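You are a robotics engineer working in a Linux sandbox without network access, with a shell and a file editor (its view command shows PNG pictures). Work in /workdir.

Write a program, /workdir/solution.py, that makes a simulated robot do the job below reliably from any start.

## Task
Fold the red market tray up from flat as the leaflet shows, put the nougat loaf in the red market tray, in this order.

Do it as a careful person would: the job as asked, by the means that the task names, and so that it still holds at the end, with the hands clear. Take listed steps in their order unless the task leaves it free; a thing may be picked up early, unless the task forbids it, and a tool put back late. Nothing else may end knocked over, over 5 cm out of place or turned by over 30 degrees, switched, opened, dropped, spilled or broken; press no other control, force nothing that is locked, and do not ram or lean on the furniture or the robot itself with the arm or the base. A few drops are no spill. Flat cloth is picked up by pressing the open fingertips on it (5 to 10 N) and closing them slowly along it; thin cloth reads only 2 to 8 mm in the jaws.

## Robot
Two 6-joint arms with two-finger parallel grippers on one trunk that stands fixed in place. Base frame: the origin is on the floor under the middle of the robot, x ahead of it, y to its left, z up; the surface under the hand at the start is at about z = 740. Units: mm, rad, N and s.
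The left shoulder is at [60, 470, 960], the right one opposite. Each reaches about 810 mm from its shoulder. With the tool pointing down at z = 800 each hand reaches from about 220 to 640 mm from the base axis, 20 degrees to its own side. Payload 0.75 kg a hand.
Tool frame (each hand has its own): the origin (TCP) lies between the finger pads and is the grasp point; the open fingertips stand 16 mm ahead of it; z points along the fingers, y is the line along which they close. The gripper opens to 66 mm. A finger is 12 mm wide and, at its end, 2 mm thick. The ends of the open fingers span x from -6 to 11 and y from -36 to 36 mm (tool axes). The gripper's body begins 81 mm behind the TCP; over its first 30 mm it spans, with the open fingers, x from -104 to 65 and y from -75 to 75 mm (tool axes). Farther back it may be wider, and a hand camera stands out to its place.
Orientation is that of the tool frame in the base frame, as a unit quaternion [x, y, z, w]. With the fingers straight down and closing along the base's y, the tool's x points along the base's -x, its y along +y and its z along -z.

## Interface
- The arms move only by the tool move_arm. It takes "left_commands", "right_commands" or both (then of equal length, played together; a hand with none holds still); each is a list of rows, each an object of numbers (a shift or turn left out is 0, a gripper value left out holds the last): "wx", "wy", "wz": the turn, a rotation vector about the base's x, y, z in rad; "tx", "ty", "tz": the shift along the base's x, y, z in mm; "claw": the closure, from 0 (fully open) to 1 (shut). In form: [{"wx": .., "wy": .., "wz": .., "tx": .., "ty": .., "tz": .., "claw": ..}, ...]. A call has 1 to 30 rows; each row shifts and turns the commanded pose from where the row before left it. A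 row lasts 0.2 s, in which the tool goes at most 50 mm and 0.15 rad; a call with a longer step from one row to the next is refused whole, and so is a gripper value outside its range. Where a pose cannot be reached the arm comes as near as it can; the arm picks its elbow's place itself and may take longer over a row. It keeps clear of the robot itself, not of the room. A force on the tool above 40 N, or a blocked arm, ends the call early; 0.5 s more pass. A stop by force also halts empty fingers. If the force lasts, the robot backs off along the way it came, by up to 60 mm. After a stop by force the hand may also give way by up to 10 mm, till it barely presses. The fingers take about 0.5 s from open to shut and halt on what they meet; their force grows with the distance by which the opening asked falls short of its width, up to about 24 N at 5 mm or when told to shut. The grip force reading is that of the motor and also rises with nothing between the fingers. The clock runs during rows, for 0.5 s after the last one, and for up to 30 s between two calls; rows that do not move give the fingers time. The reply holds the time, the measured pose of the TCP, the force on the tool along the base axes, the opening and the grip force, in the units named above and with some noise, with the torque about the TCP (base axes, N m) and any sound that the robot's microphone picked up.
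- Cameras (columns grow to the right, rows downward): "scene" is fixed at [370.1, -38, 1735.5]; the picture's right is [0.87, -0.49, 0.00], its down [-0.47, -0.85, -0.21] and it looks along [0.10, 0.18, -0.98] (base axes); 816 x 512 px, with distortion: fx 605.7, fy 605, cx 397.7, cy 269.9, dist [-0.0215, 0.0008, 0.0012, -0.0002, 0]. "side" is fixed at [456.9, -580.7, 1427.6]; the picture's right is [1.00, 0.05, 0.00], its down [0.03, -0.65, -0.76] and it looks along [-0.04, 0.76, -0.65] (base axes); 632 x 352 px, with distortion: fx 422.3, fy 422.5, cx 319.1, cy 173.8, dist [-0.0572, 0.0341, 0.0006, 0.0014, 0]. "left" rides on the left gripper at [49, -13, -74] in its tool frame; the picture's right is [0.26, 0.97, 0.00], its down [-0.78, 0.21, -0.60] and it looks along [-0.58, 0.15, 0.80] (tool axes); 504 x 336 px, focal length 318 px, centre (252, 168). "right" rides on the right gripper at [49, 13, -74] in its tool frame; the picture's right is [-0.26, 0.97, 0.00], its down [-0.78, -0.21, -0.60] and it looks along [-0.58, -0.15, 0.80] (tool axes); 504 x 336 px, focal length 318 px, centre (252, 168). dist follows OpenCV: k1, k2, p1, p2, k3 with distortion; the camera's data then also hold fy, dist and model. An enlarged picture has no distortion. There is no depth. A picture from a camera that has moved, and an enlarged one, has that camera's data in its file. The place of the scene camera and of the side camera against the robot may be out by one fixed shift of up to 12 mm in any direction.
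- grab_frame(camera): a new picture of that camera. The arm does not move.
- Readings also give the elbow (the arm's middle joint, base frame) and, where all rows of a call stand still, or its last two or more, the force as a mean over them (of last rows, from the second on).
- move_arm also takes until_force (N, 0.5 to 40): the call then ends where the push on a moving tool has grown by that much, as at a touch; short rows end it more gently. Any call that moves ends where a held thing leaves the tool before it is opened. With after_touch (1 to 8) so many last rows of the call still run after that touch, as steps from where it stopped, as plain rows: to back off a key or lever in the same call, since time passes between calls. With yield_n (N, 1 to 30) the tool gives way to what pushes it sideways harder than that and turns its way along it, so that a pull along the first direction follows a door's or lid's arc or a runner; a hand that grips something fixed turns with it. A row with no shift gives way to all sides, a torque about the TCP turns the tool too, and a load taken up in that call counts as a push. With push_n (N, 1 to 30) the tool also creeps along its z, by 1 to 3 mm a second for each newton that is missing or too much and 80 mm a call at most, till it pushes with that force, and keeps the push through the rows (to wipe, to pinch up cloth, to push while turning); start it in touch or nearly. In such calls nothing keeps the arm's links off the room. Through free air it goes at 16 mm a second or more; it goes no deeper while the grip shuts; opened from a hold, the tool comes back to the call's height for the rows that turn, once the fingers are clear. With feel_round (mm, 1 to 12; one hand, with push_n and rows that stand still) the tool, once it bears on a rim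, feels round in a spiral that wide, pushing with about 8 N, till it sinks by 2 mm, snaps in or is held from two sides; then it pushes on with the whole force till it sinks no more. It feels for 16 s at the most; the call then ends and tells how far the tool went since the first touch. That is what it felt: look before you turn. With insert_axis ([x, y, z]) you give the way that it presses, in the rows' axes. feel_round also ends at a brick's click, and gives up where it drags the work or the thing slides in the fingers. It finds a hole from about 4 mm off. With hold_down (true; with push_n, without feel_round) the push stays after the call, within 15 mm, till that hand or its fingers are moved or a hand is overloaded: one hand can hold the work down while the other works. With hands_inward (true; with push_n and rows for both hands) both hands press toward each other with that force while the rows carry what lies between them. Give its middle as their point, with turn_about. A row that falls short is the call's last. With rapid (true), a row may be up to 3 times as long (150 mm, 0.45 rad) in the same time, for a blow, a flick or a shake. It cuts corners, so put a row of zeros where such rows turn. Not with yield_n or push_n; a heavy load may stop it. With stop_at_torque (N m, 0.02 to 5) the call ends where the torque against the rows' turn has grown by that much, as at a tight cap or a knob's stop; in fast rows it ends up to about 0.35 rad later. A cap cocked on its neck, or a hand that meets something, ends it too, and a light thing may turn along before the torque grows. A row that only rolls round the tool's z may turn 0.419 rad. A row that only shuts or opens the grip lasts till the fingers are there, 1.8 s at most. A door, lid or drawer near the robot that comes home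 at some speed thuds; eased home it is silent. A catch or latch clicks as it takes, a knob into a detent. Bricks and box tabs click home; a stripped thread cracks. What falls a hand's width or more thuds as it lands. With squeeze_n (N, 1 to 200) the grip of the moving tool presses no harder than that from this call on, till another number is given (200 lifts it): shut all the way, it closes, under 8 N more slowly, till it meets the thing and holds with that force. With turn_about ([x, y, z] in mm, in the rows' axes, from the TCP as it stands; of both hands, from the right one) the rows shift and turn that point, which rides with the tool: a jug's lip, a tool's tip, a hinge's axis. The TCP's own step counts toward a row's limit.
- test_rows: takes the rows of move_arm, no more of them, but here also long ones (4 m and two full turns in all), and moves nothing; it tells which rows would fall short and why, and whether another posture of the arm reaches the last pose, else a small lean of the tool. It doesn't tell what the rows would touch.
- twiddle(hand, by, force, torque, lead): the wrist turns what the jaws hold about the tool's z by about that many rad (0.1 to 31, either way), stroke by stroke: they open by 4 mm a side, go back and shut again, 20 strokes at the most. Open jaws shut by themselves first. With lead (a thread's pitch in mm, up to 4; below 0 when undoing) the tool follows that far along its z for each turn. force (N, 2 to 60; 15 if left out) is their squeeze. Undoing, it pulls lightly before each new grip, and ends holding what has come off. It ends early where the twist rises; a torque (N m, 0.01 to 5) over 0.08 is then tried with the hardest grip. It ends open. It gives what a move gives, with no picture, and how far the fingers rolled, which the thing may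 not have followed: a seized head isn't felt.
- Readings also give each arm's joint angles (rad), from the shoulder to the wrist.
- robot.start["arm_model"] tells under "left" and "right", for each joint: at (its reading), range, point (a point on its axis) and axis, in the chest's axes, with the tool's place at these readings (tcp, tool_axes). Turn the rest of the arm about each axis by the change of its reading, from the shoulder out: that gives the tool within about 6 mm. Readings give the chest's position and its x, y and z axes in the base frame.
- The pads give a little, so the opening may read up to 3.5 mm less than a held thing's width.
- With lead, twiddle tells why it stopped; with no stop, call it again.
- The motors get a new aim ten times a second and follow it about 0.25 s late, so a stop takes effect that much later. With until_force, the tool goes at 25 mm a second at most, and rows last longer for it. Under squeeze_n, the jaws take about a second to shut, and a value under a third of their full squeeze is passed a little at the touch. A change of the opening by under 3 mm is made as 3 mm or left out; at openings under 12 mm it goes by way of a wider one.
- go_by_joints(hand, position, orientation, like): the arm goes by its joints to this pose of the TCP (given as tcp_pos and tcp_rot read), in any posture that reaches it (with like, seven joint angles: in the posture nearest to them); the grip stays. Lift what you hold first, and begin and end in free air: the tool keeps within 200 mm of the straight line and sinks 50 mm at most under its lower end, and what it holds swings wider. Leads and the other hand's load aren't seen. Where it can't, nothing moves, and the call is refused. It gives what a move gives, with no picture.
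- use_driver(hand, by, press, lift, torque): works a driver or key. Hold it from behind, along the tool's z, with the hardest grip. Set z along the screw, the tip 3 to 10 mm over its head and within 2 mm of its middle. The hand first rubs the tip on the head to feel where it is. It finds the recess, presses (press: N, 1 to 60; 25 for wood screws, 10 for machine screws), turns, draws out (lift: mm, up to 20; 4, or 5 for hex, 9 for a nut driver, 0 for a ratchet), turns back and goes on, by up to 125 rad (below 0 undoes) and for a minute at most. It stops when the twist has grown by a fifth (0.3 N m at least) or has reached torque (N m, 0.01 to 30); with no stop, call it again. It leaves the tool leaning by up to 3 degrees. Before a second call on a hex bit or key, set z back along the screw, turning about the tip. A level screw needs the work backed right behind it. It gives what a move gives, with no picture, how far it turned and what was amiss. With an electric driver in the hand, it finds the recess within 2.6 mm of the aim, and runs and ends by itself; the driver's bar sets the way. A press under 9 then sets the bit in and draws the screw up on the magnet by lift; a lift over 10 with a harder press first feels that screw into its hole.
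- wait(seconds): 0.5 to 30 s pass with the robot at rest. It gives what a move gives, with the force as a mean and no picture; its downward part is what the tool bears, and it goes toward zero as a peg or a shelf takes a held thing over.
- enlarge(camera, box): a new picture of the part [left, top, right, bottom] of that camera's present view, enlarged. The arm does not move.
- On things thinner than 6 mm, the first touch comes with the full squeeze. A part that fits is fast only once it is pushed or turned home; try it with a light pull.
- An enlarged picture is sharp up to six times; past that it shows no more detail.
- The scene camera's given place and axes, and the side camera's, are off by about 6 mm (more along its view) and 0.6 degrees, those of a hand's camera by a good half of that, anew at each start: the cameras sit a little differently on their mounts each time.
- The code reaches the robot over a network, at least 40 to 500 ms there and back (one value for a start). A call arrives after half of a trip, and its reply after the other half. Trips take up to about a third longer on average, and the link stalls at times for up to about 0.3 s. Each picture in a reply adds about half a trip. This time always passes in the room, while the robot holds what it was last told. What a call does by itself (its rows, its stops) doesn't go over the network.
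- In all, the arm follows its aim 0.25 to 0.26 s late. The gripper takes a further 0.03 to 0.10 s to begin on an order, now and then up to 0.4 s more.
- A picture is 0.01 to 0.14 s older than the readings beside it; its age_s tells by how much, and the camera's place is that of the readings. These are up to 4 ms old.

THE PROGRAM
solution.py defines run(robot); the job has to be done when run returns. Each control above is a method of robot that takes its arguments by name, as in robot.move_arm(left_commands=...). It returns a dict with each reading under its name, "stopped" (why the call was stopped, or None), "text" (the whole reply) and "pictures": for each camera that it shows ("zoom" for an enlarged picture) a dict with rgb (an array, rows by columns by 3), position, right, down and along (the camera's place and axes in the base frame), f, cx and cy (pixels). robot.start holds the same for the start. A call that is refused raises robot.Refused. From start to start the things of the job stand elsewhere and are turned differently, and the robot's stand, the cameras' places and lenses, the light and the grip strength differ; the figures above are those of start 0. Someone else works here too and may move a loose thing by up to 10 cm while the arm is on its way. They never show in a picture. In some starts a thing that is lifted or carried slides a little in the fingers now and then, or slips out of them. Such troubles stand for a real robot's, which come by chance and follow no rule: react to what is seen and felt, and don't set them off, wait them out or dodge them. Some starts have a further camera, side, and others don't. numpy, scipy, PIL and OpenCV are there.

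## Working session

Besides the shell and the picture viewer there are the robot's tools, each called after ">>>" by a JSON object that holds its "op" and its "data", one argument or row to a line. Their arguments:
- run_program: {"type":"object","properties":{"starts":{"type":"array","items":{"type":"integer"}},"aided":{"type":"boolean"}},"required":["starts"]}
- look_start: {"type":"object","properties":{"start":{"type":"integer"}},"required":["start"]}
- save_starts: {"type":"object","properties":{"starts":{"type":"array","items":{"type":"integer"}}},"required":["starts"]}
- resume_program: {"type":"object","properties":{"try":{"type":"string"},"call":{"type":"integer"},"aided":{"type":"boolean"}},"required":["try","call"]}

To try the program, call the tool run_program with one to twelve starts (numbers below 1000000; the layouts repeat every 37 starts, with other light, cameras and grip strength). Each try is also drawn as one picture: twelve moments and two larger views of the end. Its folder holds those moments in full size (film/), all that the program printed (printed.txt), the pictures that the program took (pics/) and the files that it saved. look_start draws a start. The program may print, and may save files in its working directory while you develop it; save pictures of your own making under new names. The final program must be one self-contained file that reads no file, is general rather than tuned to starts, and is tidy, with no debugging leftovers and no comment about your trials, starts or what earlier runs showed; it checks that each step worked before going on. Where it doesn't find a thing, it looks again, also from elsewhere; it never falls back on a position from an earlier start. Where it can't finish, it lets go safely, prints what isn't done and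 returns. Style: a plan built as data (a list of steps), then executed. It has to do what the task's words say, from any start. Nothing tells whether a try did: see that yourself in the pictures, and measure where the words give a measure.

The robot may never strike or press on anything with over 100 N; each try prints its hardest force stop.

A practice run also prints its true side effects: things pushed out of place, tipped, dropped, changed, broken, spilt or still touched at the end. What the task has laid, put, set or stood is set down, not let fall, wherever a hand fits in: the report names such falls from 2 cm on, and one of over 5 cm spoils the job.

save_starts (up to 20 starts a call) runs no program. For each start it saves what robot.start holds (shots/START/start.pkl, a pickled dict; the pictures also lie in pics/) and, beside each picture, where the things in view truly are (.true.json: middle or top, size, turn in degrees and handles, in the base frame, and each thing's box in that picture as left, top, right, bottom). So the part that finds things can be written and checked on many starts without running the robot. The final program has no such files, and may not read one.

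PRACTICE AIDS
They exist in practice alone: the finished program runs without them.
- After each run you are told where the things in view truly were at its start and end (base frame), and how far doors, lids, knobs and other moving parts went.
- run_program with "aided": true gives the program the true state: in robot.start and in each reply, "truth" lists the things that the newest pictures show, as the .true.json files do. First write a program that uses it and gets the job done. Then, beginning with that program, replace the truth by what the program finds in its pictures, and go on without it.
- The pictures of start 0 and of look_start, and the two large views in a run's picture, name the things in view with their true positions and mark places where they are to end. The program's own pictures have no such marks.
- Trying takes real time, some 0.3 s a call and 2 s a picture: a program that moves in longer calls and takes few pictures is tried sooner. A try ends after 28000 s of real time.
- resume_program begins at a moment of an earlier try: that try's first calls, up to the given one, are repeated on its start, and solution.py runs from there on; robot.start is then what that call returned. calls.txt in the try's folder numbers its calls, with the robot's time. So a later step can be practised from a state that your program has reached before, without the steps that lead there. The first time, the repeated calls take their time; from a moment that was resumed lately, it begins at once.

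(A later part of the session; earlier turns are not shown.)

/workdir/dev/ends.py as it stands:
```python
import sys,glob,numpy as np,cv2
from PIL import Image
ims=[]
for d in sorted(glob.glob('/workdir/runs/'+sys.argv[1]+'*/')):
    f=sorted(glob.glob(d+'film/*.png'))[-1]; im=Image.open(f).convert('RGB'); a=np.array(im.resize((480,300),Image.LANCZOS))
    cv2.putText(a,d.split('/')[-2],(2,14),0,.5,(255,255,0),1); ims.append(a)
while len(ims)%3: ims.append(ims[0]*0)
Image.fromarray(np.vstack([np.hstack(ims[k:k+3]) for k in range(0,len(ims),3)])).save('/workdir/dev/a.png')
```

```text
truly, parts that move: red market tray right inner wall turns from 90 (shut) to 0 (open) degrees: -0 at the start, -0.5 to 106.8 on the way, 88.4 at the end; red market tray left front ear turns from 90 (shut) to 0 (open) degrees: -0 at the start, -0 to 142.3 on the way, 89.4 at the end; red market tray right wall top turns from 90 (shut) to 0 (open) degrees: -0 at the start, -1.4 to 141.6 on the way, 91.6 at the end; red market tray front wall turns from 90 (shut) to 0 (open) degrees: -0 at the start, -0 to 130.3 on the way, 90.5 at the end; red market tray left outer wall turns from 90 (shut) to 0 (open) degrees: 0 at the start, -4.6 to 90.6 on the way, 89.4 at the end; red market tray right back ear turns from 90 (shut) to 0 (open) degrees: 0 at the start, -0.8 to 145.4 on the way, 89.4 at the end; red market tray left wall top turns from 90 (shut) to 0 (open) degrees: -0 at the start, -0 to 134.5 on the way, 88.2 at the end; red market tray right outer wall turns from 90 (shut) to 0 (open) degrees: 0 at the start, -9.6 to 90 on the way, 89.4 at the end
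The tray is folded and the loaf lies in it.

start 2012: the program ran to its end; ended at 1311 s after 474 calls; force stops 0; side effects: none; picture: runs/090_start2012/film.png
truly, at the start (base frame, mm): red market tray middle [383.0, 44.0, 741.0], turned 89.0 degrees; nougat loaf middle [412.0, -231.0, 757.0], turned 118.0 degrees; red market tray inside top [379.0, 44.0, 742.0], turned 89.0 degrees; red market tray right back ear middle [312.0, 157.0, 741.0], turned to 0.0 degrees (shut 90.0, open 0.0); red market tray right outer wall middle [386.0, 159.0, 741.0], turned to 0.0 degrees (shut 90.0, open 0.0); red market tray back wall middle [307.0, 46.0, 741.0], turned to -0.0 degrees (shut 90.0, open 0.0); red market tray right wall top middle [386.0, 185.0, 741.0], turned to -0.0 degrees (shut 90.0, open 0.0); red market tray right inner wall middle [387.0, 210.0, 741.0], turned to -0.0 degrees (shut 90.0, open 0.0); red market tray right front ear middle [459.0, 153.0, 741.0], turned to 0.0 degrees (shut 90.0, open 0.0); red market tray front wall middle [458.0, 43.0, 741.0], turned to -0.0 degrees (shut 90.0, open 0.0); red market tray left back ear middle [306.0, -64.0, 741.0], turned to 0.0 degrees (shut 90.0, open 0.0); red market tray left outer wall middle [380.0, -70.0, 741.0], turned to 0.0 degrees (shut 90.0, open 0.0); red market tray left inner wall middle [379.0, -121.0, 741.0], turned to -0.0 degrees (shut 90.0, open 0.0); red market tray left wall top middle [379.0, -96.0, 741.0], turned to -0.0 degrees (shut 90.0, open 0.0); red market tray left front ear middle [454.0, -68.0, 741.0], turned to -0.0 degrees (shut 90.0, open 0.0); leaflet middle [686.0, -11.0, 873.0], turned -94.0 degrees
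truly, at the end (base frame, mm): red market tray middle [378.0, -55.0, 741.0], turned 91.0 degrees; nougat loaf middle [546.0, -262.0, 757.0], turned 180.0 degrees; red market tray inside top [374.0, -55.0, 742.0], turned 91.0 degrees; red market tray left wall top middle [380.0, -144.0, 788.0], turned to 88.2 degrees (shut 90.0, open 0.0); red market tray left back ear middle [349.0, -144.0, 764.0], turned to 89.4 degrees (shut 90.0, open 0.0); red market tray left outer wall middle [380.0, -146.0, 765.0], turned to 89.4 degrees (shut 90.0, open 0.0); red market tray left inner wall middle [380.0, -142.0, 765.0], turned to 92.0 degrees (shut 90.0, open 0.0); red market tray left front ear middle [410.0, -143.0, 763.0], turned to 89.4 degrees (shut 90.0, open 0.0); red market tray right wall top middle [377.0, 67.0, 778.0], turned to 43.5 degrees (shut 90.0, open 0.0); red market tray back wall middle [325.0, -56.0, 765.0], turned to 86.5 degrees (shut 90.0, open 0.0); red market tray right inner wall middle [377.0, 45.0, 788.0], turned to 70.1 degrees (shut 90.0, open 0.0); red market tray right outer wall middle [377.0, 52.0, 758.0], turned to 47.4 degrees (shut 90.0, open 0.0); red market tray right back ear middle [346.0, 35.0, 764.0], turned to 83.7 degrees (shut 90.0, open 0.0); red market tray front wall middle [431.0, -54.0, 765.0], turned to 89.5 degrees (shut 90.0, open 0.0)
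truly, parts that move: red market tray right back ear turns from 90 (shut) to 0 (open) degrees: 0 at the start, 0 to 143.4 on the way, 83.7 at the end; red market tray right outer wall turns from 90 (shut) to 0 (open) degrees: 0 at the start, -6 to 90.6 on the way, 47.4 at the end; red market tray back wall turns from 90 (shut) to 0 (open) degrees: -0 at the start, -0.2 to 130.2 on the way, 86.5 at the end; red market tray right wall top turns from 90 (shut) to 0 (open) degrees: -0 at the start, -0 to 87.9 on the way, 43.5 at the end; red market tray right inner wall turns from 90 (shut) to 0 (open) degrees: -0 at the start, -0.2 to 120.4 on the way, 70.1 at the end; red market tray right front ear turns from 90 (shut) to 0 (open) degrees: 0 at the start, 0 to 145.3 on the way, 86.5 at the end; red market tray front wall turns from 90 (shut) to 0 (open) degrees: -0 at the start, -0 to 131.4 on the way, 89.5 at the end; red market tray left back ear turns from 90 (shut) to 0 (open) degrees: 0 at the start, -1.4 to 140.8 on the way, 89.4 at the end
close the right end: missed a long wall
close the right end: missed a long wall
close the right end: missed a long wall
Could not close the right end: it did not work.
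Not done: close the right end; set the long walls upright; press the tabs home; bring the tray within reach of both hands; put the loaf in the tray

start 2014: the program ran to its end; ended at 1235 s after 464 calls; force stops 0; side effects: none; picture: runs/090_start2014/film.png
truly, at the start (base frame, mm): red market tray middle [382.0, 245.0, 741.0], turned 87.0 degrees; nougat loaf middle [465.0, -108.0, 757.0], turned 34.0 degrees; red market tray inside top [378.0, 245.0, 742.0], turned 87.0 degrees; red market tray right back ear middle [314.0, 359.0, 741.0], turned to 0.0 degrees (shut 90.0, open 0.0); red market tray right outer wall middle [388.0, 359.0, 741.0], turned to 0.0 degrees (shut 90.0, open 0.0); red market tray right wall top middle [390.0, 385.0, 741.0], turned to -0.0 degrees (shut 90.0, open 0.0); red market tray back wall middle [306.0, 249.0, 741.0], turned to -0.0 degrees (shut 90.0, open 0.0); red market tray left inner wall middle [373.0, 79.0, 741.0], turned to -0.0 degrees (shut 90.0, open 0.0); red market tray right inner wall middle [391.0, 410.0, 741.0], turned to -0.0 degrees (shut 90.0, open 0.0); red market tray left wall top middle [374.0, 105.0, 741.0], turned to -0.0 degrees (shut 90.0, open 0.0); red market tray right front ear middle [462.0, 351.0, 741.0], turned to 0.0 degrees (shut 90.0, open 0.0); red market tray front wall middle [457.0, 240.0, 741.0], turned to -0.0 degrees (shut 90.0, open 0.0); red market tray left outer wall middle [375.0, 130.0, 741.0], turned to 0.0 degrees (shut 90.0, open 0.0); red market tray left back ear middle [302.0, 138.0, 741.0], turned to 0.0 degrees (shut 90.0, open 0.0); red market tray left front ear middle [449.0, 130.0, 741.0], turned to -0.0 degrees (shut 90.0, open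 0.0); leaflet middle [650.0, 213.0, 873.0], turned -77.0 degrees
truly, at the end (base frame, mm): red market tray middle [380.0, -51.0, 741.0], turned 90.0 degrees; nougat loaf middle [382.0, -54.0, 759.0], turned -89.0 degrees; red market tray inside top [376.0, -51.0, 742.0], turned 90.0 degrees; red market tray left wall top middle [381.0, -140.0, 788.0], turned to 95.7 degrees (shut 90.0, open 0.0); red market tray left back ear middle [351.0, -140.0, 762.0], turned to 89.5 degrees (shut 90.0, open 0.0); red market tray left outer wall middle [381.0, -142.0, 765.0], turned to 89.5 degrees (shut 90.0, open 0.0); red market tray left inner wall middle [381.0, -138.0, 764.0], turned to 84.4 degrees (shut 90.0, open 0.0); red market tray left front ear middle [411.0, -140.0, 763.0], turned to 89.4 degrees (shut 90.0, open 0.0); red market tray back wall middle [328.0, -52.0, 764.0], turned to 90.8 degrees (shut 90.0, open 0.0); leaflet middle [650.0, 213.0, 873.0], turned -77.0 degrees; red market tray right wall top middle [380.0, 37.0, 788.0], turned to 87.6 degrees (shut 90.0, open 0.0); red market tray front wall middle [432.0, -51.0, 764.0], turned to 89.2 degrees (shut 90.0, open 0.0); red market tray right back ear middle [350.0, 37.0, 762.0], turned to 89.5 degrees (shut 90.0, open 0.0); red market tray right outer wall middle [380.0, 40.0, 765.0], turned to 89.4 degrees (shut 90.0, open 0.0)
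truly, parts that move: red market tray right back ear turns from 90 (shut) to 0 (open) degrees: 0 at the start, 0 to 142.5 on the way, 89.5 at the end; red market tray right outer wall turns from 90 (shut) to 0 (open) degrees: 0 at the start, -6.5 to 90.6 on the way, 89.4 at the end; red market tray right wall top turns from 90 (shut) to 0 (open) degrees: -0 at the start, -0 to 142.7 on the way, 87.6 at the end; red market tray back wall turns from 90 (shut) to 0 (open) degrees: -0 at the start, -0.1 to 128 on the way, 90.8 at the end; red market tray left inner wall turns from 90 (shut) to 0 (open) degrees: -0 at the start, -1.2 to 107.9 on the way, 84.4 at the end; red market tray right inner wall turns from 90 (shut) to 0 (open) degrees: -0 at the start, -0 to 118.4 on the way, 91.7 at the end; red market tray left wall top turns from 90 (shut) to 0 (open) degrees: -0 at the start, -2.3 to 146.7 on the way, 95.7 at the end; red market tray right front ear turns from 90 (shut) to 0 (open) degrees: 0 at the start, 0 to 145.9 on the way, 89.4 at the end
The tray is folded and the loaf lies in it.

start 2015: the program ran to its end; ended at 1169 s after 461 calls; force stops 0; side effects: none; picture: runs/090_start2015/film.png
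truly, at the start (base frame, mm): red market tray middle [474.0, 145.0, 741.0], turned -74.0 degrees; nougat loaf middle [440.0, -203.0, 757.0], turned -6.0 degrees; red market tray inside top [478.0, 146.0, 742.0], turned -74.0 degrees; red market tray left front ear middle [373.0, 231.0, 741.0], turned to -0.0 degrees (shut 90.0, open 0.0); red market tray left wall top middle [436.0, 280.0, 741.0], turned to -0.0 degrees (shut 90.0, open 0.0); red market tray left outer wall middle [443.0, 255.0, 741.0], turned to 0.0 degrees (shut 90.0, open 0.0); red market tray left inner wall middle [429.0, 304.0, 741.0], turned to -0.0 degrees (shut 90.0, open 0.0); red market tray front wall middle [401.0, 124.0, 741.0], turned to -0.0 degrees (shut 90.0, open 0.0); red market tray left back ear middle [515.0, 271.0, 741.0], turned to 0.0 degrees (shut 90.0, open 0.0); red market tray right front ear middle [433.0, 18.0, 741.0], turned to 0.0 degrees (shut 90.0, open 0.0); red market tray back wall middle [547.0, 165.0, 741.0], turned to -0.0 degrees (shut 90.0, open 0.0); red market tray right outer wall middle [505.0, 35.0, 741.0], turned to 0.0 degrees (shut 90.0, open 0.0); red market tray right inner wall middle [519.0, -15.0, 741.0], turned to -0.0 degrees (shut 90.0, open 0.0); red market tray right wall top middle [512.0, 10.0, 741.0], turned to -0.0 degrees (shut 90.0, open 0.0); red market tray right back ear middle [575.0, 58.0, 741.0], turned to 0.0 degrees (shut 90.0, open 0.0)
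truly, at the end (base frame, mm): red market tray middle [391.0, -60.0, 741.0], turned -92.0 degrees; nougat loaf middle [390.0, -60.0, 759.0], turned 89.0 degrees; red market tray inside top [395.0, -60.0, 742.0], turned -92.0 degrees; red market tray right wall top middle [388.0, -148.0, 788.0], turned to 90.3 degrees (shut 90.0, open 0.0); red market tray right front ear middle [358.0, -147.0, 763.0], turned to 89.4 degrees (shut 90.0, open 0.0); red market tray right outer wall middle [388.0, -151.0, 765.0], turned to 89.4 degrees (shut 90.0, open 0.0); red market tray right inner wall middle [388.0, -146.0, 765.0], turned to 89.7 degrees (shut 90.0, open 0.0); red market tray right back ear middle [418.0, -149.0, 763.0], turned to 89.4 degrees (shut 90.0, open 0.0); red market tray front wall middle [339.0, -58.0, 764.0], turned to 90.5 degrees (shut 90.0, open 0.0); red market tray left wall top middle [393.0, 29.0, 788.0], turned to 88.9 degrees (shut 90.0, open 0.0); red market tray back wall middle [443.0, -61.0, 764.0], turned to 89.3 degrees (shut 90.0, open 0.0); red market tray left front ear middle [364.0, 30.0, 763.0], turned to 89.4 degrees (shut 90.0, open 0.0)
truly, parts that move: red market tray left front ear turns from 90 (shut) to 0 (open) degrees: -0 at the start, -0 to 143.4 on the way, 89.4 at the end; red market tray left wall top turns from 90 (shut) to 0 (open) degrees: -0 at the start, -0 to 123.2 on the way, 88.9 at the end; red market tray left outer wall turns from 90 (shut) to 0 (open) degrees: 0 at the start, -1.8 to 90.6 on the way, 89.4 at the end; red market tray left inner wall turns from 90 (shut) to 0 (open) degrees: -0 at the start, -0 to 119.5 on the way, 90.3 at the end; red market tray front wall turns from 90 (shut) to 0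 (open) degrees: -0 at the start, -0.1 to 130.1 on the way, 90.5 at the end; red market tray left back ear turns from 90 (shut) to 0 (open) degrees: 0 at the start, 0 to 145.1 on the way, 89.4 at the end; red market tray right front ear turns from 90 (shut) to 0 (open) degrees: 0 at the start, -1.2 to 143.4 on the way, 89.4 at the end; red market tray back wall turns from 90 (shut) to 0 (open) degrees: -0 at the start, -0 to 132.3 on the way, 89.3 at the end
The tray is folded and the loaf lies in it.

start 2016: the program ran to its end; ended at 1318 s after 487 calls; force stops 1, the hardest at 43 N; side effects: none; picture: runs/090_start2016/film.png
truly, at the start (base frame, mm): red market tray middle [473.0, 57.0, 741.0], turned -62.0 degrees; nougat loaf middle [422.0, -140.0, 757.0], turned -167.0 degrees; red market tray inside top [476.0, 59.0, 742.0], turned -62.0 degrees; red market tray left front ear middle [355.0, 119.0, 741.0], turned to -0.0 degrees (shut 90.0, open 0.0); red market tray left wall top middle [406.0, 180.0, 741.0], turned to -0.0 degrees (shut 90.0, open 0.0); red market tray left inner wall middle [395.0, 203.0, 741.0], turned to -0.0 degrees (shut 90.0, open 0.0); red market tray left outer wall middle [419.0, 158.0, 741.0], turned to 0.0 degrees (shut 90.0, open 0.0); red market tray front wall middle [406.0, 21.0, 741.0], turned to -0.0 degrees (shut 90.0, open 0.0); red market tray right front ear middle [460.0, -76.0, 741.0], turned to 0.0 degrees (shut 90.0, open 0.0); red market tray left back ear middle [486.0, 189.0, 741.0], turned to 0.0 degrees (shut 90.0, open 0.0); red market tray back wall middle [539.0, 93.0, 741.0], turned to -0.0 degrees (shut 90.0, open 0.0); red market tray right outer wall middle [527.0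, -44.0, 741.0], turned to 0.0 degrees (shut 90.0, open 0.0); red market tray right wall top middle [539.0, -67.0, 741.0], turned to -0.0 degrees (shut 90.0, open 0.0); red market tray right inner wall middle [551.0, -89.0, 741.0], turned to -0.0 degrees (shut 90.0, open 0.0); red market tray right back ear middle [590.0, -6.0, 741.0], turned to 0.0 degrees (shut 90.0, open 0.0)
truly, at the end (base frame, mm): red market tray middle [379.0, -53.0, 741.0], turned -91.0 degrees; nougat loaf middle [381.0, -55.0, 759.0], turned -91.0 degrees; red market tray inside top [383.0, -53.0, 742.0], turned -91.0 degrees; red market tray right wall top middle [377.0, -142.0, 788.0], turned to 88.2 degrees (shut 90.0, open 0.0); red market tray right front ear middle [348.0, -141.0, 763.0], turned to 89.5 degrees (shut 90.0, open 0.0); red market tray right outer wall middle [377.0, -144.0, 765.0], turned to 89.4 degrees (shut 90.0, open 0.0); red market tray right inner wall middle [377.0, -139.0, 765.0], turned to 91.8 degrees (shut 90.0, open 0.0); red market tray right back ear middle [407.0, -142.0, 763.0], turned to 89.4 degrees (shut 90.0, open 0.0); red market tray front wall middle [327.0, -52.0, 764.0], turned to 90.8 degrees (shut 90.0, open 0.0); red market tray left wall top middle [380.0, 36.0, 788.0], turned to 87.6 degrees (shut 90.0, open 0.0); red market tray back wall middle [431.0, -54.0, 764.0], turned to 89.2 degrees (shut 90.0, open 0.0); red market tray left front ear middle [351.0, 36.0, 763.0], turned to 89.5 degrees (shut 90.0, open 0.0); red market tray left outer wall middle [380.0, 38.0, 765.0], turned to 89.4 degrees (shut 90.0, open 0.0)
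truly, parts that move: red market tray left front ear turns from 90 (shut) to 0 (open) degrees: -0 at the start, -0 to 147.1 on the way, 89.5 at the end; red market tray left wall top turns from 90 (shut) to 0 (open) degrees: -0 at the start, -0 to 131.3 on the way, 87.6 at the end; red market tray left inner wall turns from 90 (shut) to 0 (open) degrees: -0 at the start, -0 to 115.7 on the way, 91.5 at the end; red market tray left outer wall turns from 90 (shut) to 0 (open) degrees: 0 at the start, -2.4 to 90.6 on the way, 89.4 at the end; red market tray front wall turns from 90 (shut) to 0 (open) degrees: -0 at the start, -0.1 to 130.7 on the way, 90.8 at the end; red market tray right front ear turns from 90 (shut) to 0 (open) degrees: 0 at the start, -1.2 to 143 on the way, 89.5 at the end; red market tray left back ear turns from 90 (shut) to 0 (open) degrees: 0 at the start, 0 to 145.5 on the way, 89.4 at the end; red market tray back wall turns from 90 (shut) to 0 (open) degrees: -0 at the start, -0.1 to 132 on the way, 89.2 at the end
The tray is folded and the loaf lies in it.

start 2017: the program ran to its end; ended at 1166 s after 432 calls; force stops 0; side effects: none; picture: runs/090_start2017/film.png
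truly, at the start (base frame, mm): red market tray middle [459.0, 73.0, 741.0], turned -93.0 degrees; nougat loaf middle [440.0, -218.0, 757.0], turned 73.0 degrees; red market tray inside top [463.0, 73.0, 742.0], turned -93.0 degrees; red market tray right inner wall middle [450.0, -92.0, 741.0], turned to -0.0 degrees (shut 90.0, open 0.0); red market tray right wall top middle [452.0, -67.0, 741.0], turned to -0.0 degrees (shut 90.0, open 0.0); red market tray left front ear middle [392.0, 188.0, 741.0], turned to -0.0 degrees (shut 90.0, open 0.0); red market tray right front ear middle [379.0, -33.0, 741.0], turned to 0.0 degrees (shut 90.0, open 0.0); red market tray right outer wall middle [453.0, -41.0, 741.0], turned to 0.0 degrees (shut 90.0, open 0.0); red market tray left outer wall middle [466.0, 187.0, 741.0], turned to 0.0 degrees (shut 90.0, open 0.0); red market tray front wall middle [384.0, 77.0, 741.0], turned to -0.0 degrees (shut 90.0, open 0.0); red market tray left wall top middle [467.0, 213.0, 741.0], turned to -0.0 degrees (shut 90.0, open 0.0); red market tray left inner wall middle [468.0, 239.0, 741.0], turned to -0.0 degrees (shut 90.0, open 0.0); red market tray right back ear middle [527.0, -42.0, 741.0], turned to 0.0 degrees (shut 90.0, open 0.0); red market tray left back ear middle [539.0, 180.0, 741.0], turned to 0.0 degrees (shut 90.0, open 0.0); red market tray back wall middle [535.0, 69.0, 741.0], turned to -0.0 degrees (shut 90.0, open 0.0); leaflet middle [690.0, 200.0, 873.0], turned -84.0 degrees
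truly, at the end (base frame, mm): red market tray middle [383.0, -53.0, 741.0], turned -91.0 degrees; nougat loaf middle [384.0, -51.0, 759.0], turned 89.0 degrees; red market tray inside top [387.0, -53.0, 742.0], turned -91.0 degrees; red market tray right wall top middle [382.0, -142.0, 788.0], turned to 94.8 degrees (shut 90.0, open 0.0); red market tray right front ear middle [353.0, -142.0, 762.0], turned to 89.5 degrees (shut 90.0, open 0.0); red market tray right outer wall middle [382.0, -144.0, 765.0], turned to 89.5 degrees (shut 90.0, open 0.0); red market tray right inner wall middle [382.0, -140.0, 764.0], turned to 85.2 degrees (shut 90.0, open 0.0); red market tray right back ear middle [412.0, -142.0, 763.0], turned to 89.4 degrees (shut 90.0, open 0.0); red market tray front wall middle [331.0, -53.0, 764.0], turned to 90.9 degrees (shut 90.0, open 0.0); red market tray left wall top middle [384.0, 36.0, 788.0], turned to 88.9 degrees (shut 90.0, open 0.0); red market tray left front ear middle [355.0, 36.0, 762.0], turned to 89.5 degrees (shut 90.0, open 0.0); red market tray left outer wall middle [384.0, 38.0, 765.0], turned to 89.4 degrees (shut 90.0, open 0.0); red market tray back wall middle [435.0, -54.0, 764.0], turned to 89.2 degrees (shut 90.0, open 0.0)
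truly, parts that move: red market tray right inner wall turns from 90 (shut) to 0 (open) degrees: -0 at the start, -0.6 to 107 on the way, 85.2 at the end; red market tray right wall top turns from 90 (shut) to 0 (open) degrees: -0 at the start, -1.6 to 135.2 on the way, 94.8 at the end; red market tray left front ear turns from 90 (shut) to 0 (open) degrees: -0 at the start, -0 to 144.2 on the way, 89.5 at the end; red market tray right front ear turns from 90 (shut) to 0 (open) degrees: 0 at the start, -1.8 to 140.8 on the way, 89.5 at the end; red market tray right outer wall turns from 90 (shut) to 0 (open) degrees: 0 at the start, -10.8 to 90.6 on the way, 89.5 at the end; red market tray left outer wall turns from 90 (shut) to 0 (open) degrees: 0 at the start, -6.7 to 90.7 on the way, 89.4 at the end; red market tray front wall turns from 90 (shut) to 0 (open) degrees: -0 at the start, -0.2 to 130.6 on the way, 90.9 at the end; red market tray left wall top turns from 90 (shut) to 0 (open) degrees: -0 at the start, -0 to 134.8 on the way, 88.9 at the end
The tray is folded and the loaf lies in it.

start 2018: the program ran to its end; ended at 1200 s after 448 calls; force stops 0; side effects: none; picture: runs/090_start2018/film.png
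truly, at the start (base frame, mm): red market tray middle [295.0, 176.0, 741.0], turned -104.0 degrees; nougat loaf middle [408.0, -107.0, 757.0], turned -6.0 degrees; red market tray inside top [299.0, 175.0, 742.0], turned -104.0 degrees; red market tray left back ear middle [394.0, 265.0, 741.0], turned to 0.0 degrees (shut 90.0, open 0.0); red market tray left wall top middle [330.0, 312.0, 741.0], turned to -0.0 degrees (shut 90.0, open 0.0); red market tray left outer wall middle [323.0, 287.0, 741.0], turned to 0.0 degrees (shut 90.0, open 0.0); red market tray left inner wall middle [336.0, 336.0, 741.0], turned to -0.0 degrees (shut 90.0, open 0.0); red market tray right back ear middle [339.0, 50.0, 741.0], turned to 0.0 degrees (shut 90.0, open 0.0); red market tray right inner wall middle [254.0, 15.0, 741.0], turned to -0.0 degrees (shut 90.0, open 0.0); leaflet middle [604.0, 266.0, 873.0], turned -95.0 degrees; red market tray right wall top middle [260.0, 40.0, 741.0], turned to -0.0 degrees (shut 90.0, open 0.0); red market tray left front ear middle [251.0, 302.0, 741.0], turned to -0.0 degrees (shut 90.0, open 0.0); red market tray right outer wall middle [266.0, 65.0, 741.0], turned to 0.0 degrees (shut 90.0, open 0.0); red market tray back wall middle [368.0, 157.0, 741.0], turned to -0.0 degrees (shut 90.0, open 0.0); red market tray front wall middle [222.0, 195.0, 741.0], turned to -0.0 degrees (shut 90.0, open 0.0); red market tray right front ear middle [196.0, 87.0, 741.0], turned to 0.0 degrees (shut 90.0, open 0.0)
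truly, at the end (base frame, mm): red market tray middle [392.0, -51.0, 741.0], turned -91.0 degrees; nougat loaf middle [393.0, -52.0, 759.0], turned -91.0 degrees; red market tray inside top [396.0, -51.0, 742.0], turned -91.0 degrees; red market tray right wall top middle [391.0, -139.0, 788.0], turned to 88.9 degrees (shut 90.0, open 0.0); red market tray right front ear middle [361.0, -139.0, 763.0], turned to 89.5 degrees (shut 90.0, open 0.0); red market tray right outer wall middle [390.0, -142.0, 765.0], turned to 89.5 degrees (shut 90.0, open 0.0); red market tray right inner wall middle [391.0, -137.0, 765.0], turned to 91.4 degrees (shut 90.0, open 0.0); leaflet middle [604.0, 266.0, 873.0], turned -95.0 degrees; red market tray right back ear middle [420.0, -140.0, 763.0], turned to 89.4 degrees (shut 90.0, open 0.0); red market tray front wall middle [340.0, -50.0, 764.0], turned to 90.8 degrees (shut 90.0, open 0.0); red market tray left wall top middle [393.0, 38.0, 788.0], turned to 89.1 degrees (shut 90.0, open 0.0); red market tray left front ear middle [364.0, 38.0, 763.0], turned to 89.5 degrees (shut 90.0, open 0.0); red market tray left outer wall middle [393.0, 40.0, 765.0], turned to 89.4 degrees (shut 90.0, open 0.0); red market tray back wall middle [444.0, -51.0, 764.0], turned to 89.2 degrees (shut 90.0, open 0.0)
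truly, parts that move: red market tray left back ear turns from 90 (shut) to 0 (open) degrees: 0 at the start, 0 to 145.3 on the way, 89.4 at the end; red market tray left wall top turns from 90 (shut) to 0 (open) degrees: -0 at the start, -0 to 133.9 on the way, 89.1 at the end; red market tray left outer wall turns from 90 (shut) to 0 (open) degrees: 0 at the start, -6 to 90.6 on the way, 89.4 at the end; red market tray left inner wall turns from 90 (shut) to 0 (open) degrees: -0 at the start, -0.5 to 119.6 on the way, 90.1 at the end; red market tray right back ear turns from 90 (shut) to 0 (open) degrees: 0 at the start, -1.4 to 146.6 on the way, 89.4 at the end; red market tray right inner wall turns from 90 (shut) to 0 (open) degrees: -0 at the start, -0.7 to 107 on the way, 91.4 at the end; red market tray right wall top turns from 90 (shut) to 0 (open) degrees: -0 at the start, -1.5 to 133 on the way, 88.9 at the end; red market tray left front ear turns from 90 (shut) to 0 (open) degrees: -0 at the start, -0 to 144.7 on the way, 89.5 at the end
The tray is folded and the loaf lies in it.

start 2022: the program ran to its end; ended at 1184 s after 447 calls; force stops 0; side effects: none; picture: runs/090_start2022/film.png
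truly, at the start (base frame, mm): red market tray middle [468.0, 9.0, 741.0], turned -114.0 degrees; nougat loaf middle [517.0, -220.0, 757.0], turned 104.0 degrees; red market tray inside top [472.0, 7.0, 742.0], turned -114.0 degrees; red market tray right inner wall middle [400.0, -142.0, 741.0], turned to -0.0 degrees (shut 90.0, open 0.0); red market tray right wall top middle [411.0, -119.0, 741.0], turned to -0.0 degrees (shut 90.0, open 0.0); red market tray right back ear middle [490.0, -123.0, 741.0], turned to 0.0 degrees (shut 90.0, open 0.0); red market tray right outer wall middle [421.0, -96.0, 741.0], turned to 0.0 degrees (shut 90.0, open 0.0); red market tray right front ear middle [355.0, -62.0, 741.0], turned to 0.0 degrees (shut 90.0, open 0.0); red market tray front wall middle [399.0, 40.0, 741.0], turned to -0.0 degrees (shut 90.0, open 0.0); red market tray left front ear middle [447.0, 140.0, 741.0], turned to -0.0 degrees (shut 90.0, open 0.0); red market tray back wall middle [537.0, -22.0, 741.0], turned to -0.0 degrees (shut 90.0, open 0.0); red market tray left outer wall middle [515.0, 113.0, 741.0], turned to 0.0 degrees (shut 90.0, open 0.0); red market tray left wall top middle [526.0, 137.0, 741.0], turned to -0.0 degrees (shut 90.0, open 0.0); red market tray left inner wall middle [537.0, 160.0, 741.0], turned to -0.0 degrees (shut 90.0, open 0.0); red market tray left back ear middle [581.0, 79.0, 741.0], turned to 0.0 degrees (shut 90.0, open 0.0)
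truly, at the end (base frame, mm): red market tray middle [397.0, -45.0, 741.0], turned -88.0 degrees; nougat loaf middle [397.0, -48.0, 759.0], turned 92.0 degrees; red market tray inside top [401.0, -45.0, 742.0], turned -88.0 degrees; red market tray right wall top middle [399.0, -134.0, 788.0], turned to 94.5 degrees (shut 90.0, open 0.0); red market tray right front ear middle [370.0, -135.0, 762.0], turned to 89.5 degrees (shut 90.0, open 0.0); red market tray right outer wall middle [399.0, -136.0, 765.0], turned to 89.5 degrees (shut 90.0, open 0.0); red market tray right inner wall middle [399.0, -131.0, 765.0], turned to 85.6 degrees (shut 90.0, open 0.0); red market tray right back ear middle [429.0, -133.0, 763.0], turned to 89.4 degrees (shut 90.0, open 0.0); red market tray left wall top middle [394.0, 44.0, 788.0], turned to 88.3 degrees (shut 90.0, open 0.0); red market tray front wall middle [345.0, -47.0, 764.0], turned to 91.2 degrees (shut 90.0, open 0.0); red market tray left front ear middle [365.0, 42.0, 762.0], turned to 89.5 degrees (shut 90.0, open 0.0); red market tray left outer wall middle [394.0, 46.0, 765.0], turned to 89.4 degrees (shut 90.0, open 0.0); red market tray left inner wall middle [394.0, 41.0, 765.0], turned to 90.9 degrees (shut 90.0, open 0.0)
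truly, parts that move: red market tray right inner wall turns from 90 (shut) to 0 (open) degrees: -0 at the start, -0.9 to 106.8 on the way, 85.6 at the end; red market tray right wall top turns from 90 (shut) to 0 (open) degrees: -0 at the start, -1.8 to 143.7 on the way, 94.5 at the end; red market tray right back ear turns from 90 (shut) to 0 (open) degrees: 0 at the start, -0.8 to 144.7 on the way, 89.4 at the end; red market tray right outer wall turns from 90 (shut) to 0 (open) degrees: 0 at the start, -10.6 to 90.5 on the way, 89.5 at the end; red market tray right front ear turns from 90 (shut) to 0 (open) degrees: 0 at the start, -1.2 to 142.9 on the way, 89.5 at the end; red market tray front wall turns from 90 (shut) to 0 (open) degrees: -0 at the start, -0.1 to 130.5 on the way, 91.2 at the end; red market tray left front ear turns from 90 (shut) to 0 (open) degrees: -0 at the start, -0 to 142.7 on the way, 89.5 at the end; red market tray back wall turns from 90 (shut) to 0 (open) degrees: -0 at the start, -0.1 to 131.7 on the way, 89.4 at the end
The tray is folded and the loaf lies in it.

start 2033: the program ran to its end; ended at 1151 s after 445 calls; force stops 0; side effects: none; picture: runs/090_start2033/film.png
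truly, at the start (base frame, mm): red market tray middle [520.0, 212.0, 741.0], turned -88.0 degrees; nougat loaf middle [432.0, -51.0, 757.0], turned 165.0 degrees; red market tray inside top [524.0, 212.0, 742.0], turned -88.0 degrees; red market tray left front ear middle [442.0, 320.0, 741.0], turned to -0.0 degrees (shut 90.0, open 0.0); red market tray left outer wall middle [515.0, 326.0, 741.0], turned to 0.0 degrees (shut 90.0, open 0.0); red market tray front wall middle [444.0, 209.0, 741.0], turned to -0.0 degrees (shut 90.0, open 0.0); red market tray left wall top middle [514.0, 352.0, 741.0], turned to -0.0 degrees (shut 90.0, open 0.0); red market tray right front ear middle [450.0, 99.0, 741.0], turned to 0.0 degrees (shut 90.0, open 0.0); red market tray left inner wall middle [513.0, 378.0, 741.0], turned to -0.0 degrees (shut 90.0, open 0.0); red market tray left back ear middle [589.0, 325.0, 741.0], turned to 0.0 degrees (shut 90.0, open 0.0); red market tray right inner wall middle [526.0, 47.0, 741.0], turned to -0.0 degrees (shut 90.0, open 0.0); red market tray right wall top middle [525.0, 72.0, 741.0], turned to -0.0 degrees (shut 90.0, open 0.0); red market tray back wall middle [595.0, 215.0, 741.0], turned to -0.0 degrees (shut 90.0, open 0.0); red market tray right outer wall middle [524.0, 98.0, 741.0], turned to 0.0 degrees (shut 90.0, open 0.0); leaflet middle [755.0, 284.0, 873.0], turned -96.0 degrees; red market tray right back ear middle [598.0, 104.0, 741.0], turned to 0.0 degrees (shut 90.0, open 0.0)
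truly, at the end (base frame, mm): red market tray middle [394.0, -54.0, 741.0], turned -91.0 degrees; nougat loaf middle [393.0, -56.0, 759.0], turned 90.0 degrees; red market tray inside top [398.0, -54.0, 742.0], turned -91.0 degrees; red market tray right wall top middle [392.0, -143.0, 788.0], turned to 92.8 degrees (shut 90.0, open 0.0); red market tray right front ear middle [363.0, -142.0, 763.0], turned to 89.5 degrees (shut 90.0, open 0.0); red market tray right outer wall middle [392.0, -145.0, 765.0], turned to 89.4 degrees (shut 90.0, open 0.0); red market tray right inner wall middle [392.0, -140.0, 765.0], turned to 87.3 degrees (shut 90.0, open 0.0); red market tray right back ear middle [422.0, -143.0, 763.0], turned to 89.4 degrees (shut 90.0, open 0.0); hive body middle [372.0, -750.0, 791.0], turned -90.0 degrees; hive roof middle [550.0, -695.0, 778.0], turned -90.0 degrees; red market tray front wall middle [342.0, -53.0, 764.0], turned to 90.4 degrees (shut 90.0, open 0.0); red market tray left wall top middle [395.0, 35.0, 788.0], turned to 87.3 degrees (shut 90.0, open 0.0); red market tray left front ear middle [365.0, 35.0, 763.0], turned to 89.4 degrees (shut 90.0, open 0.0); red market tray back wall middle [446.0, -55.0, 764.0], turned to 89.2 degrees (shut 90.0, open 0.0); red market tray left outer wall middle [395.0, 37.0, 765.0], turned to 89.4 degrees (shut 90.0, open 0.0)
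truly, parts that move: red market tray left front ear turns from 90 (shut) to 0 (open) degrees: -0 at the start, -0 to 144.1 on the way, 89.4 at the end; red market tray left outer wall turns from 90 (shut) to 0 (open) degrees: 0 at the start, -4.6 to 90.6 on the way, 89.4 at the end; red market tray front wall turns from 90 (shut) to 0 (open) degrees: -0 at the start, -0.1 to 130.6 on the way, 90.4 at the end; red market tray left wall top turns from 90 (shut) to 0 (open) degrees: -0 at the start, -0 to 112.7 on the way, 87.3 at the end; red market tray right front ear turns from 90 (shut) to 0 (open) degrees: 0 at the start, -1.3 to 142.9 on the way, 89.5 at the end; red market tray left inner wall turns from 90 (shut) to 0 (open) degrees: -0 at the start, -0 to 119.5 on the way, 91.8 at the end; red market tray left back ear turns from 90 (shut) to 0 (open) degrees: 0 at the start, 0 to 145.3 on the way, 89.4 at the end; red market tray right inner wall turns from 90 (shut) to 0 (open) degrees: -0 at the start, -0.7 to 107 on the way, 87.3 at the end
The tray is folded and the loaf lies in it.

start 2036: the program ran to its end; ended at 1161 s after 450 calls; force stops 0; side effects: none; picture: runs/090_start2036/film.png
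truly, at the start (base frame, mm): red market tray middle [423.0, 8.0, 741.0], turned 100.0 degrees; nougat loaf middle [489.0, -341.0, 757.0], turned -178.0 degrees; red market tray inside top [419.0, 7.0, 742.0], turned 100.0 degrees; red market tray right back ear middle [331.0, 104.0, 741.0], turned to 0.0 degrees (shut 90.0, open 0.0); red market tray right outer wall middle [403.0, 121.0, 741.0], turned to 0.0 degrees (shut 90.0, open 0.0); red market tray right wall top middle [398.0, 146.0, 741.0], turned to -0.0 degrees (shut 90.0, open 0.0); red market tray right inner wall middle [394.0, 171.0, 741.0], turned to -0.0 degrees (shut 90.0, open 0.0); red market tray back wall middle [348.0, -5.0, 741.0], turned to -0.0 degrees (shut 90.0, open 0.0); red market tray right front ear middle [476.0, 130.0, 741.0], turned to 0.0 degrees (shut 90.0, open 0.0); red market tray left back ear middle [370.0, -114.0, 741.0], turned to 0.0 degrees (shut 90.0, open 0.0); red market tray front wall middle [497.0, 21.0, 741.0], turned to -0.0 degrees (shut 90.0, open 0.0); red market tray left inner wall middle [452.0, -155.0, 741.0], turned to -0.0 degrees (shut 90.0, open 0.0); red market tray left wall top middle [448.0, -130.0, 741.0], turned to -0.0 degrees (shut 90.0, open 0.0); red market tray left outer wall middle [443.0, -105.0, 741.0], turned to 0.0 degrees (shut 90.0, open 0.0); red market tray left front ear middle [515.0, -88.0, 741.0], turned to -0.0 degrees (shut 90.0, open 0.0); leaflet middle [714.0, 13.0, 873.0], turned -74.0 degrees
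truly, at the end (base frame, mm): red market tray middle [361.0, -49.0, 741.0], turned 90.0 degrees; nougat loaf middle [361.0, -48.0, 759.0], turned -89.0 degrees; red market tray inside top [357.0, -49.0, 742.0], turned 90.0 degrees; red market tray left wall top middle [361.0, -138.0, 788.0], turned to 89.8 degrees (shut 90.0, open 0.0); red market tray left back ear middle [332.0, -138.0, 763.0], turned to 89.5 degrees (shut 90.0, open 0.0); red market tray left outer wall middle [361.0, -140.0, 765.0], turned to 89.4 degrees (shut 90.0, open 0.0); red market tray left inner wall middle [361.0, -135.0, 765.0], turned to 90.3 degrees (shut 90.0, open 0.0); red market tray left front ear middle [391.0, -137.0, 763.0], turned to 89.4 degrees (shut 90.0, open 0.0); red market tray right wall top middle [361.0, 40.0, 788.0], turned to 87.8 degrees (shut 90.0, open 0.0); red market tray back wall middle [309.0, -49.0, 764.0], turned to 90.8 degrees (shut 90.0, open 0.0); red market tray right outer wall middle [361.0, 42.0, 765.0], turned to 89.4 degrees (shut 90.0, open 0.0); red market tray right back ear middle [331.0, 40.0, 763.0], turned to 89.5 degrees (shut 90.0, open 0.0); red market tray right inner wall middle [361.0, 37.0, 765.0], turned to 91.4 degrees (shut 90.0, open 0.0); red market tray front wall middle [413.0, -49.0, 764.0], turned to 89.3 degrees (shut 90.0, open 0.0); red market tray right front ear middle [391.0, 40.0, 763.0], turned to 89.4 degrees (shut 90.0, open 0.0)
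truly, parts that move: red market tray right back ear turns from 90 (shut) to 0 (open) degrees: 0 at the start, 0 to 144.3 on the way, 89.5 at the end; red market tray right outer wall turns from 90 (shut) to 0 (open) degrees: 0 at the start, -5.5 to 90.7 on the way, 89.4 at the end; red market tray right wall top turns from 90 (shut) to 0 (open) degrees: -0 at the start, -0 to 133.7 on the way, 87.8 at the end; red market tray right inner wall turns from 90 (shut) to 0 (open) degrees: -0 at the start, -1.3 to 120.6 on the way, 91.4 at the end; red market tray back wall turns from 90 (shut) to 0 (open) degrees: -0 at the start, -0.1 to 130.5 on the way, 90.8 at the end; red market tray right front ear turns from 90 (shut) to 0 (open) degrees: 0 at the start, 0 to 146.1 on the way, 89.4 at the end; red market tray left back ear turns from 90 (shut) to 0 (open) degrees: 0 at the start, -1.2 to 145.6 on the way, 89.5 at the end; red market tray front wall turns from 90 (shut) to 0 (open) degrees: -0 at the start, -0 to 131.3 on the way, 89.3 at the end
The tray is folded and the loaf lies in it.
```

```bash
cd /workdir && cat src/[a-z]_*.py | cmp - solution.py && wc -l solution.py && python3 dev/ends.py 090 && ls runs/090_start2012 runs/090_start2012/pics | head -100
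```

```text
1679 solution.py
runs/090_start2012:
calls.txt
film
film.png
pics
printed.txt
solution.py

runs/090_start2012/pics:
000_left.json
000_left.png
000_right.json
000_right.png
000_scene.json
000_scene.png
000_side.json
000_side.png
003_zoom.json
003_zoom.png
004_zoom.json
004_zoom.png
005_zoom.json
005_zoom.png
006_zoom.json
006_zoom.png
010_left.json
010_left.png
014_left.json
014_left.png
018_left.json
018_left.png
022_left.json
022_left.png
025_left.json
025_left.png
029_left.json
029_left.png
039_right.json
039_right.png
043_right.json
043_right.png
046_right.json
046_right.png
049_right.json
049_right.png
052_right.json
052_right.png
055_right.json
055_right.png
060_zoom.json
060_zoom.png
061_zoom.json
061_zoom.png
063_zoom.json
063_zoom.png
064_zoom.json
064_zoom.png
065_zoom.json
065_zoom.png
069_right.json
069_right.png
078_zoom.json
078_zoom.png
097_left.json
097_left.png
098_zoom.json
098_zoom.png
113_left.json
113_left.png
114_zoom.json
114_zoom.png
126_left.json
126_left.png
127_zoom.json
127_zoom.png
140_left.json
140_left.png
141_zoom.json
141_zoom.png
156_left.json
156_left.png
157_zoom.json
157_zoom.png
173_left.json
173_left.png
174_zoom.json
174_zoom.png
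185_left.json
185_left.png
186_zoom.json
186_zoom.png
197_left.json
197_left.png
198_zoom.json
198_zoom.png
209_left.json
209_left.png
210_zoom.json
210_zoom.png
222_left.json
```

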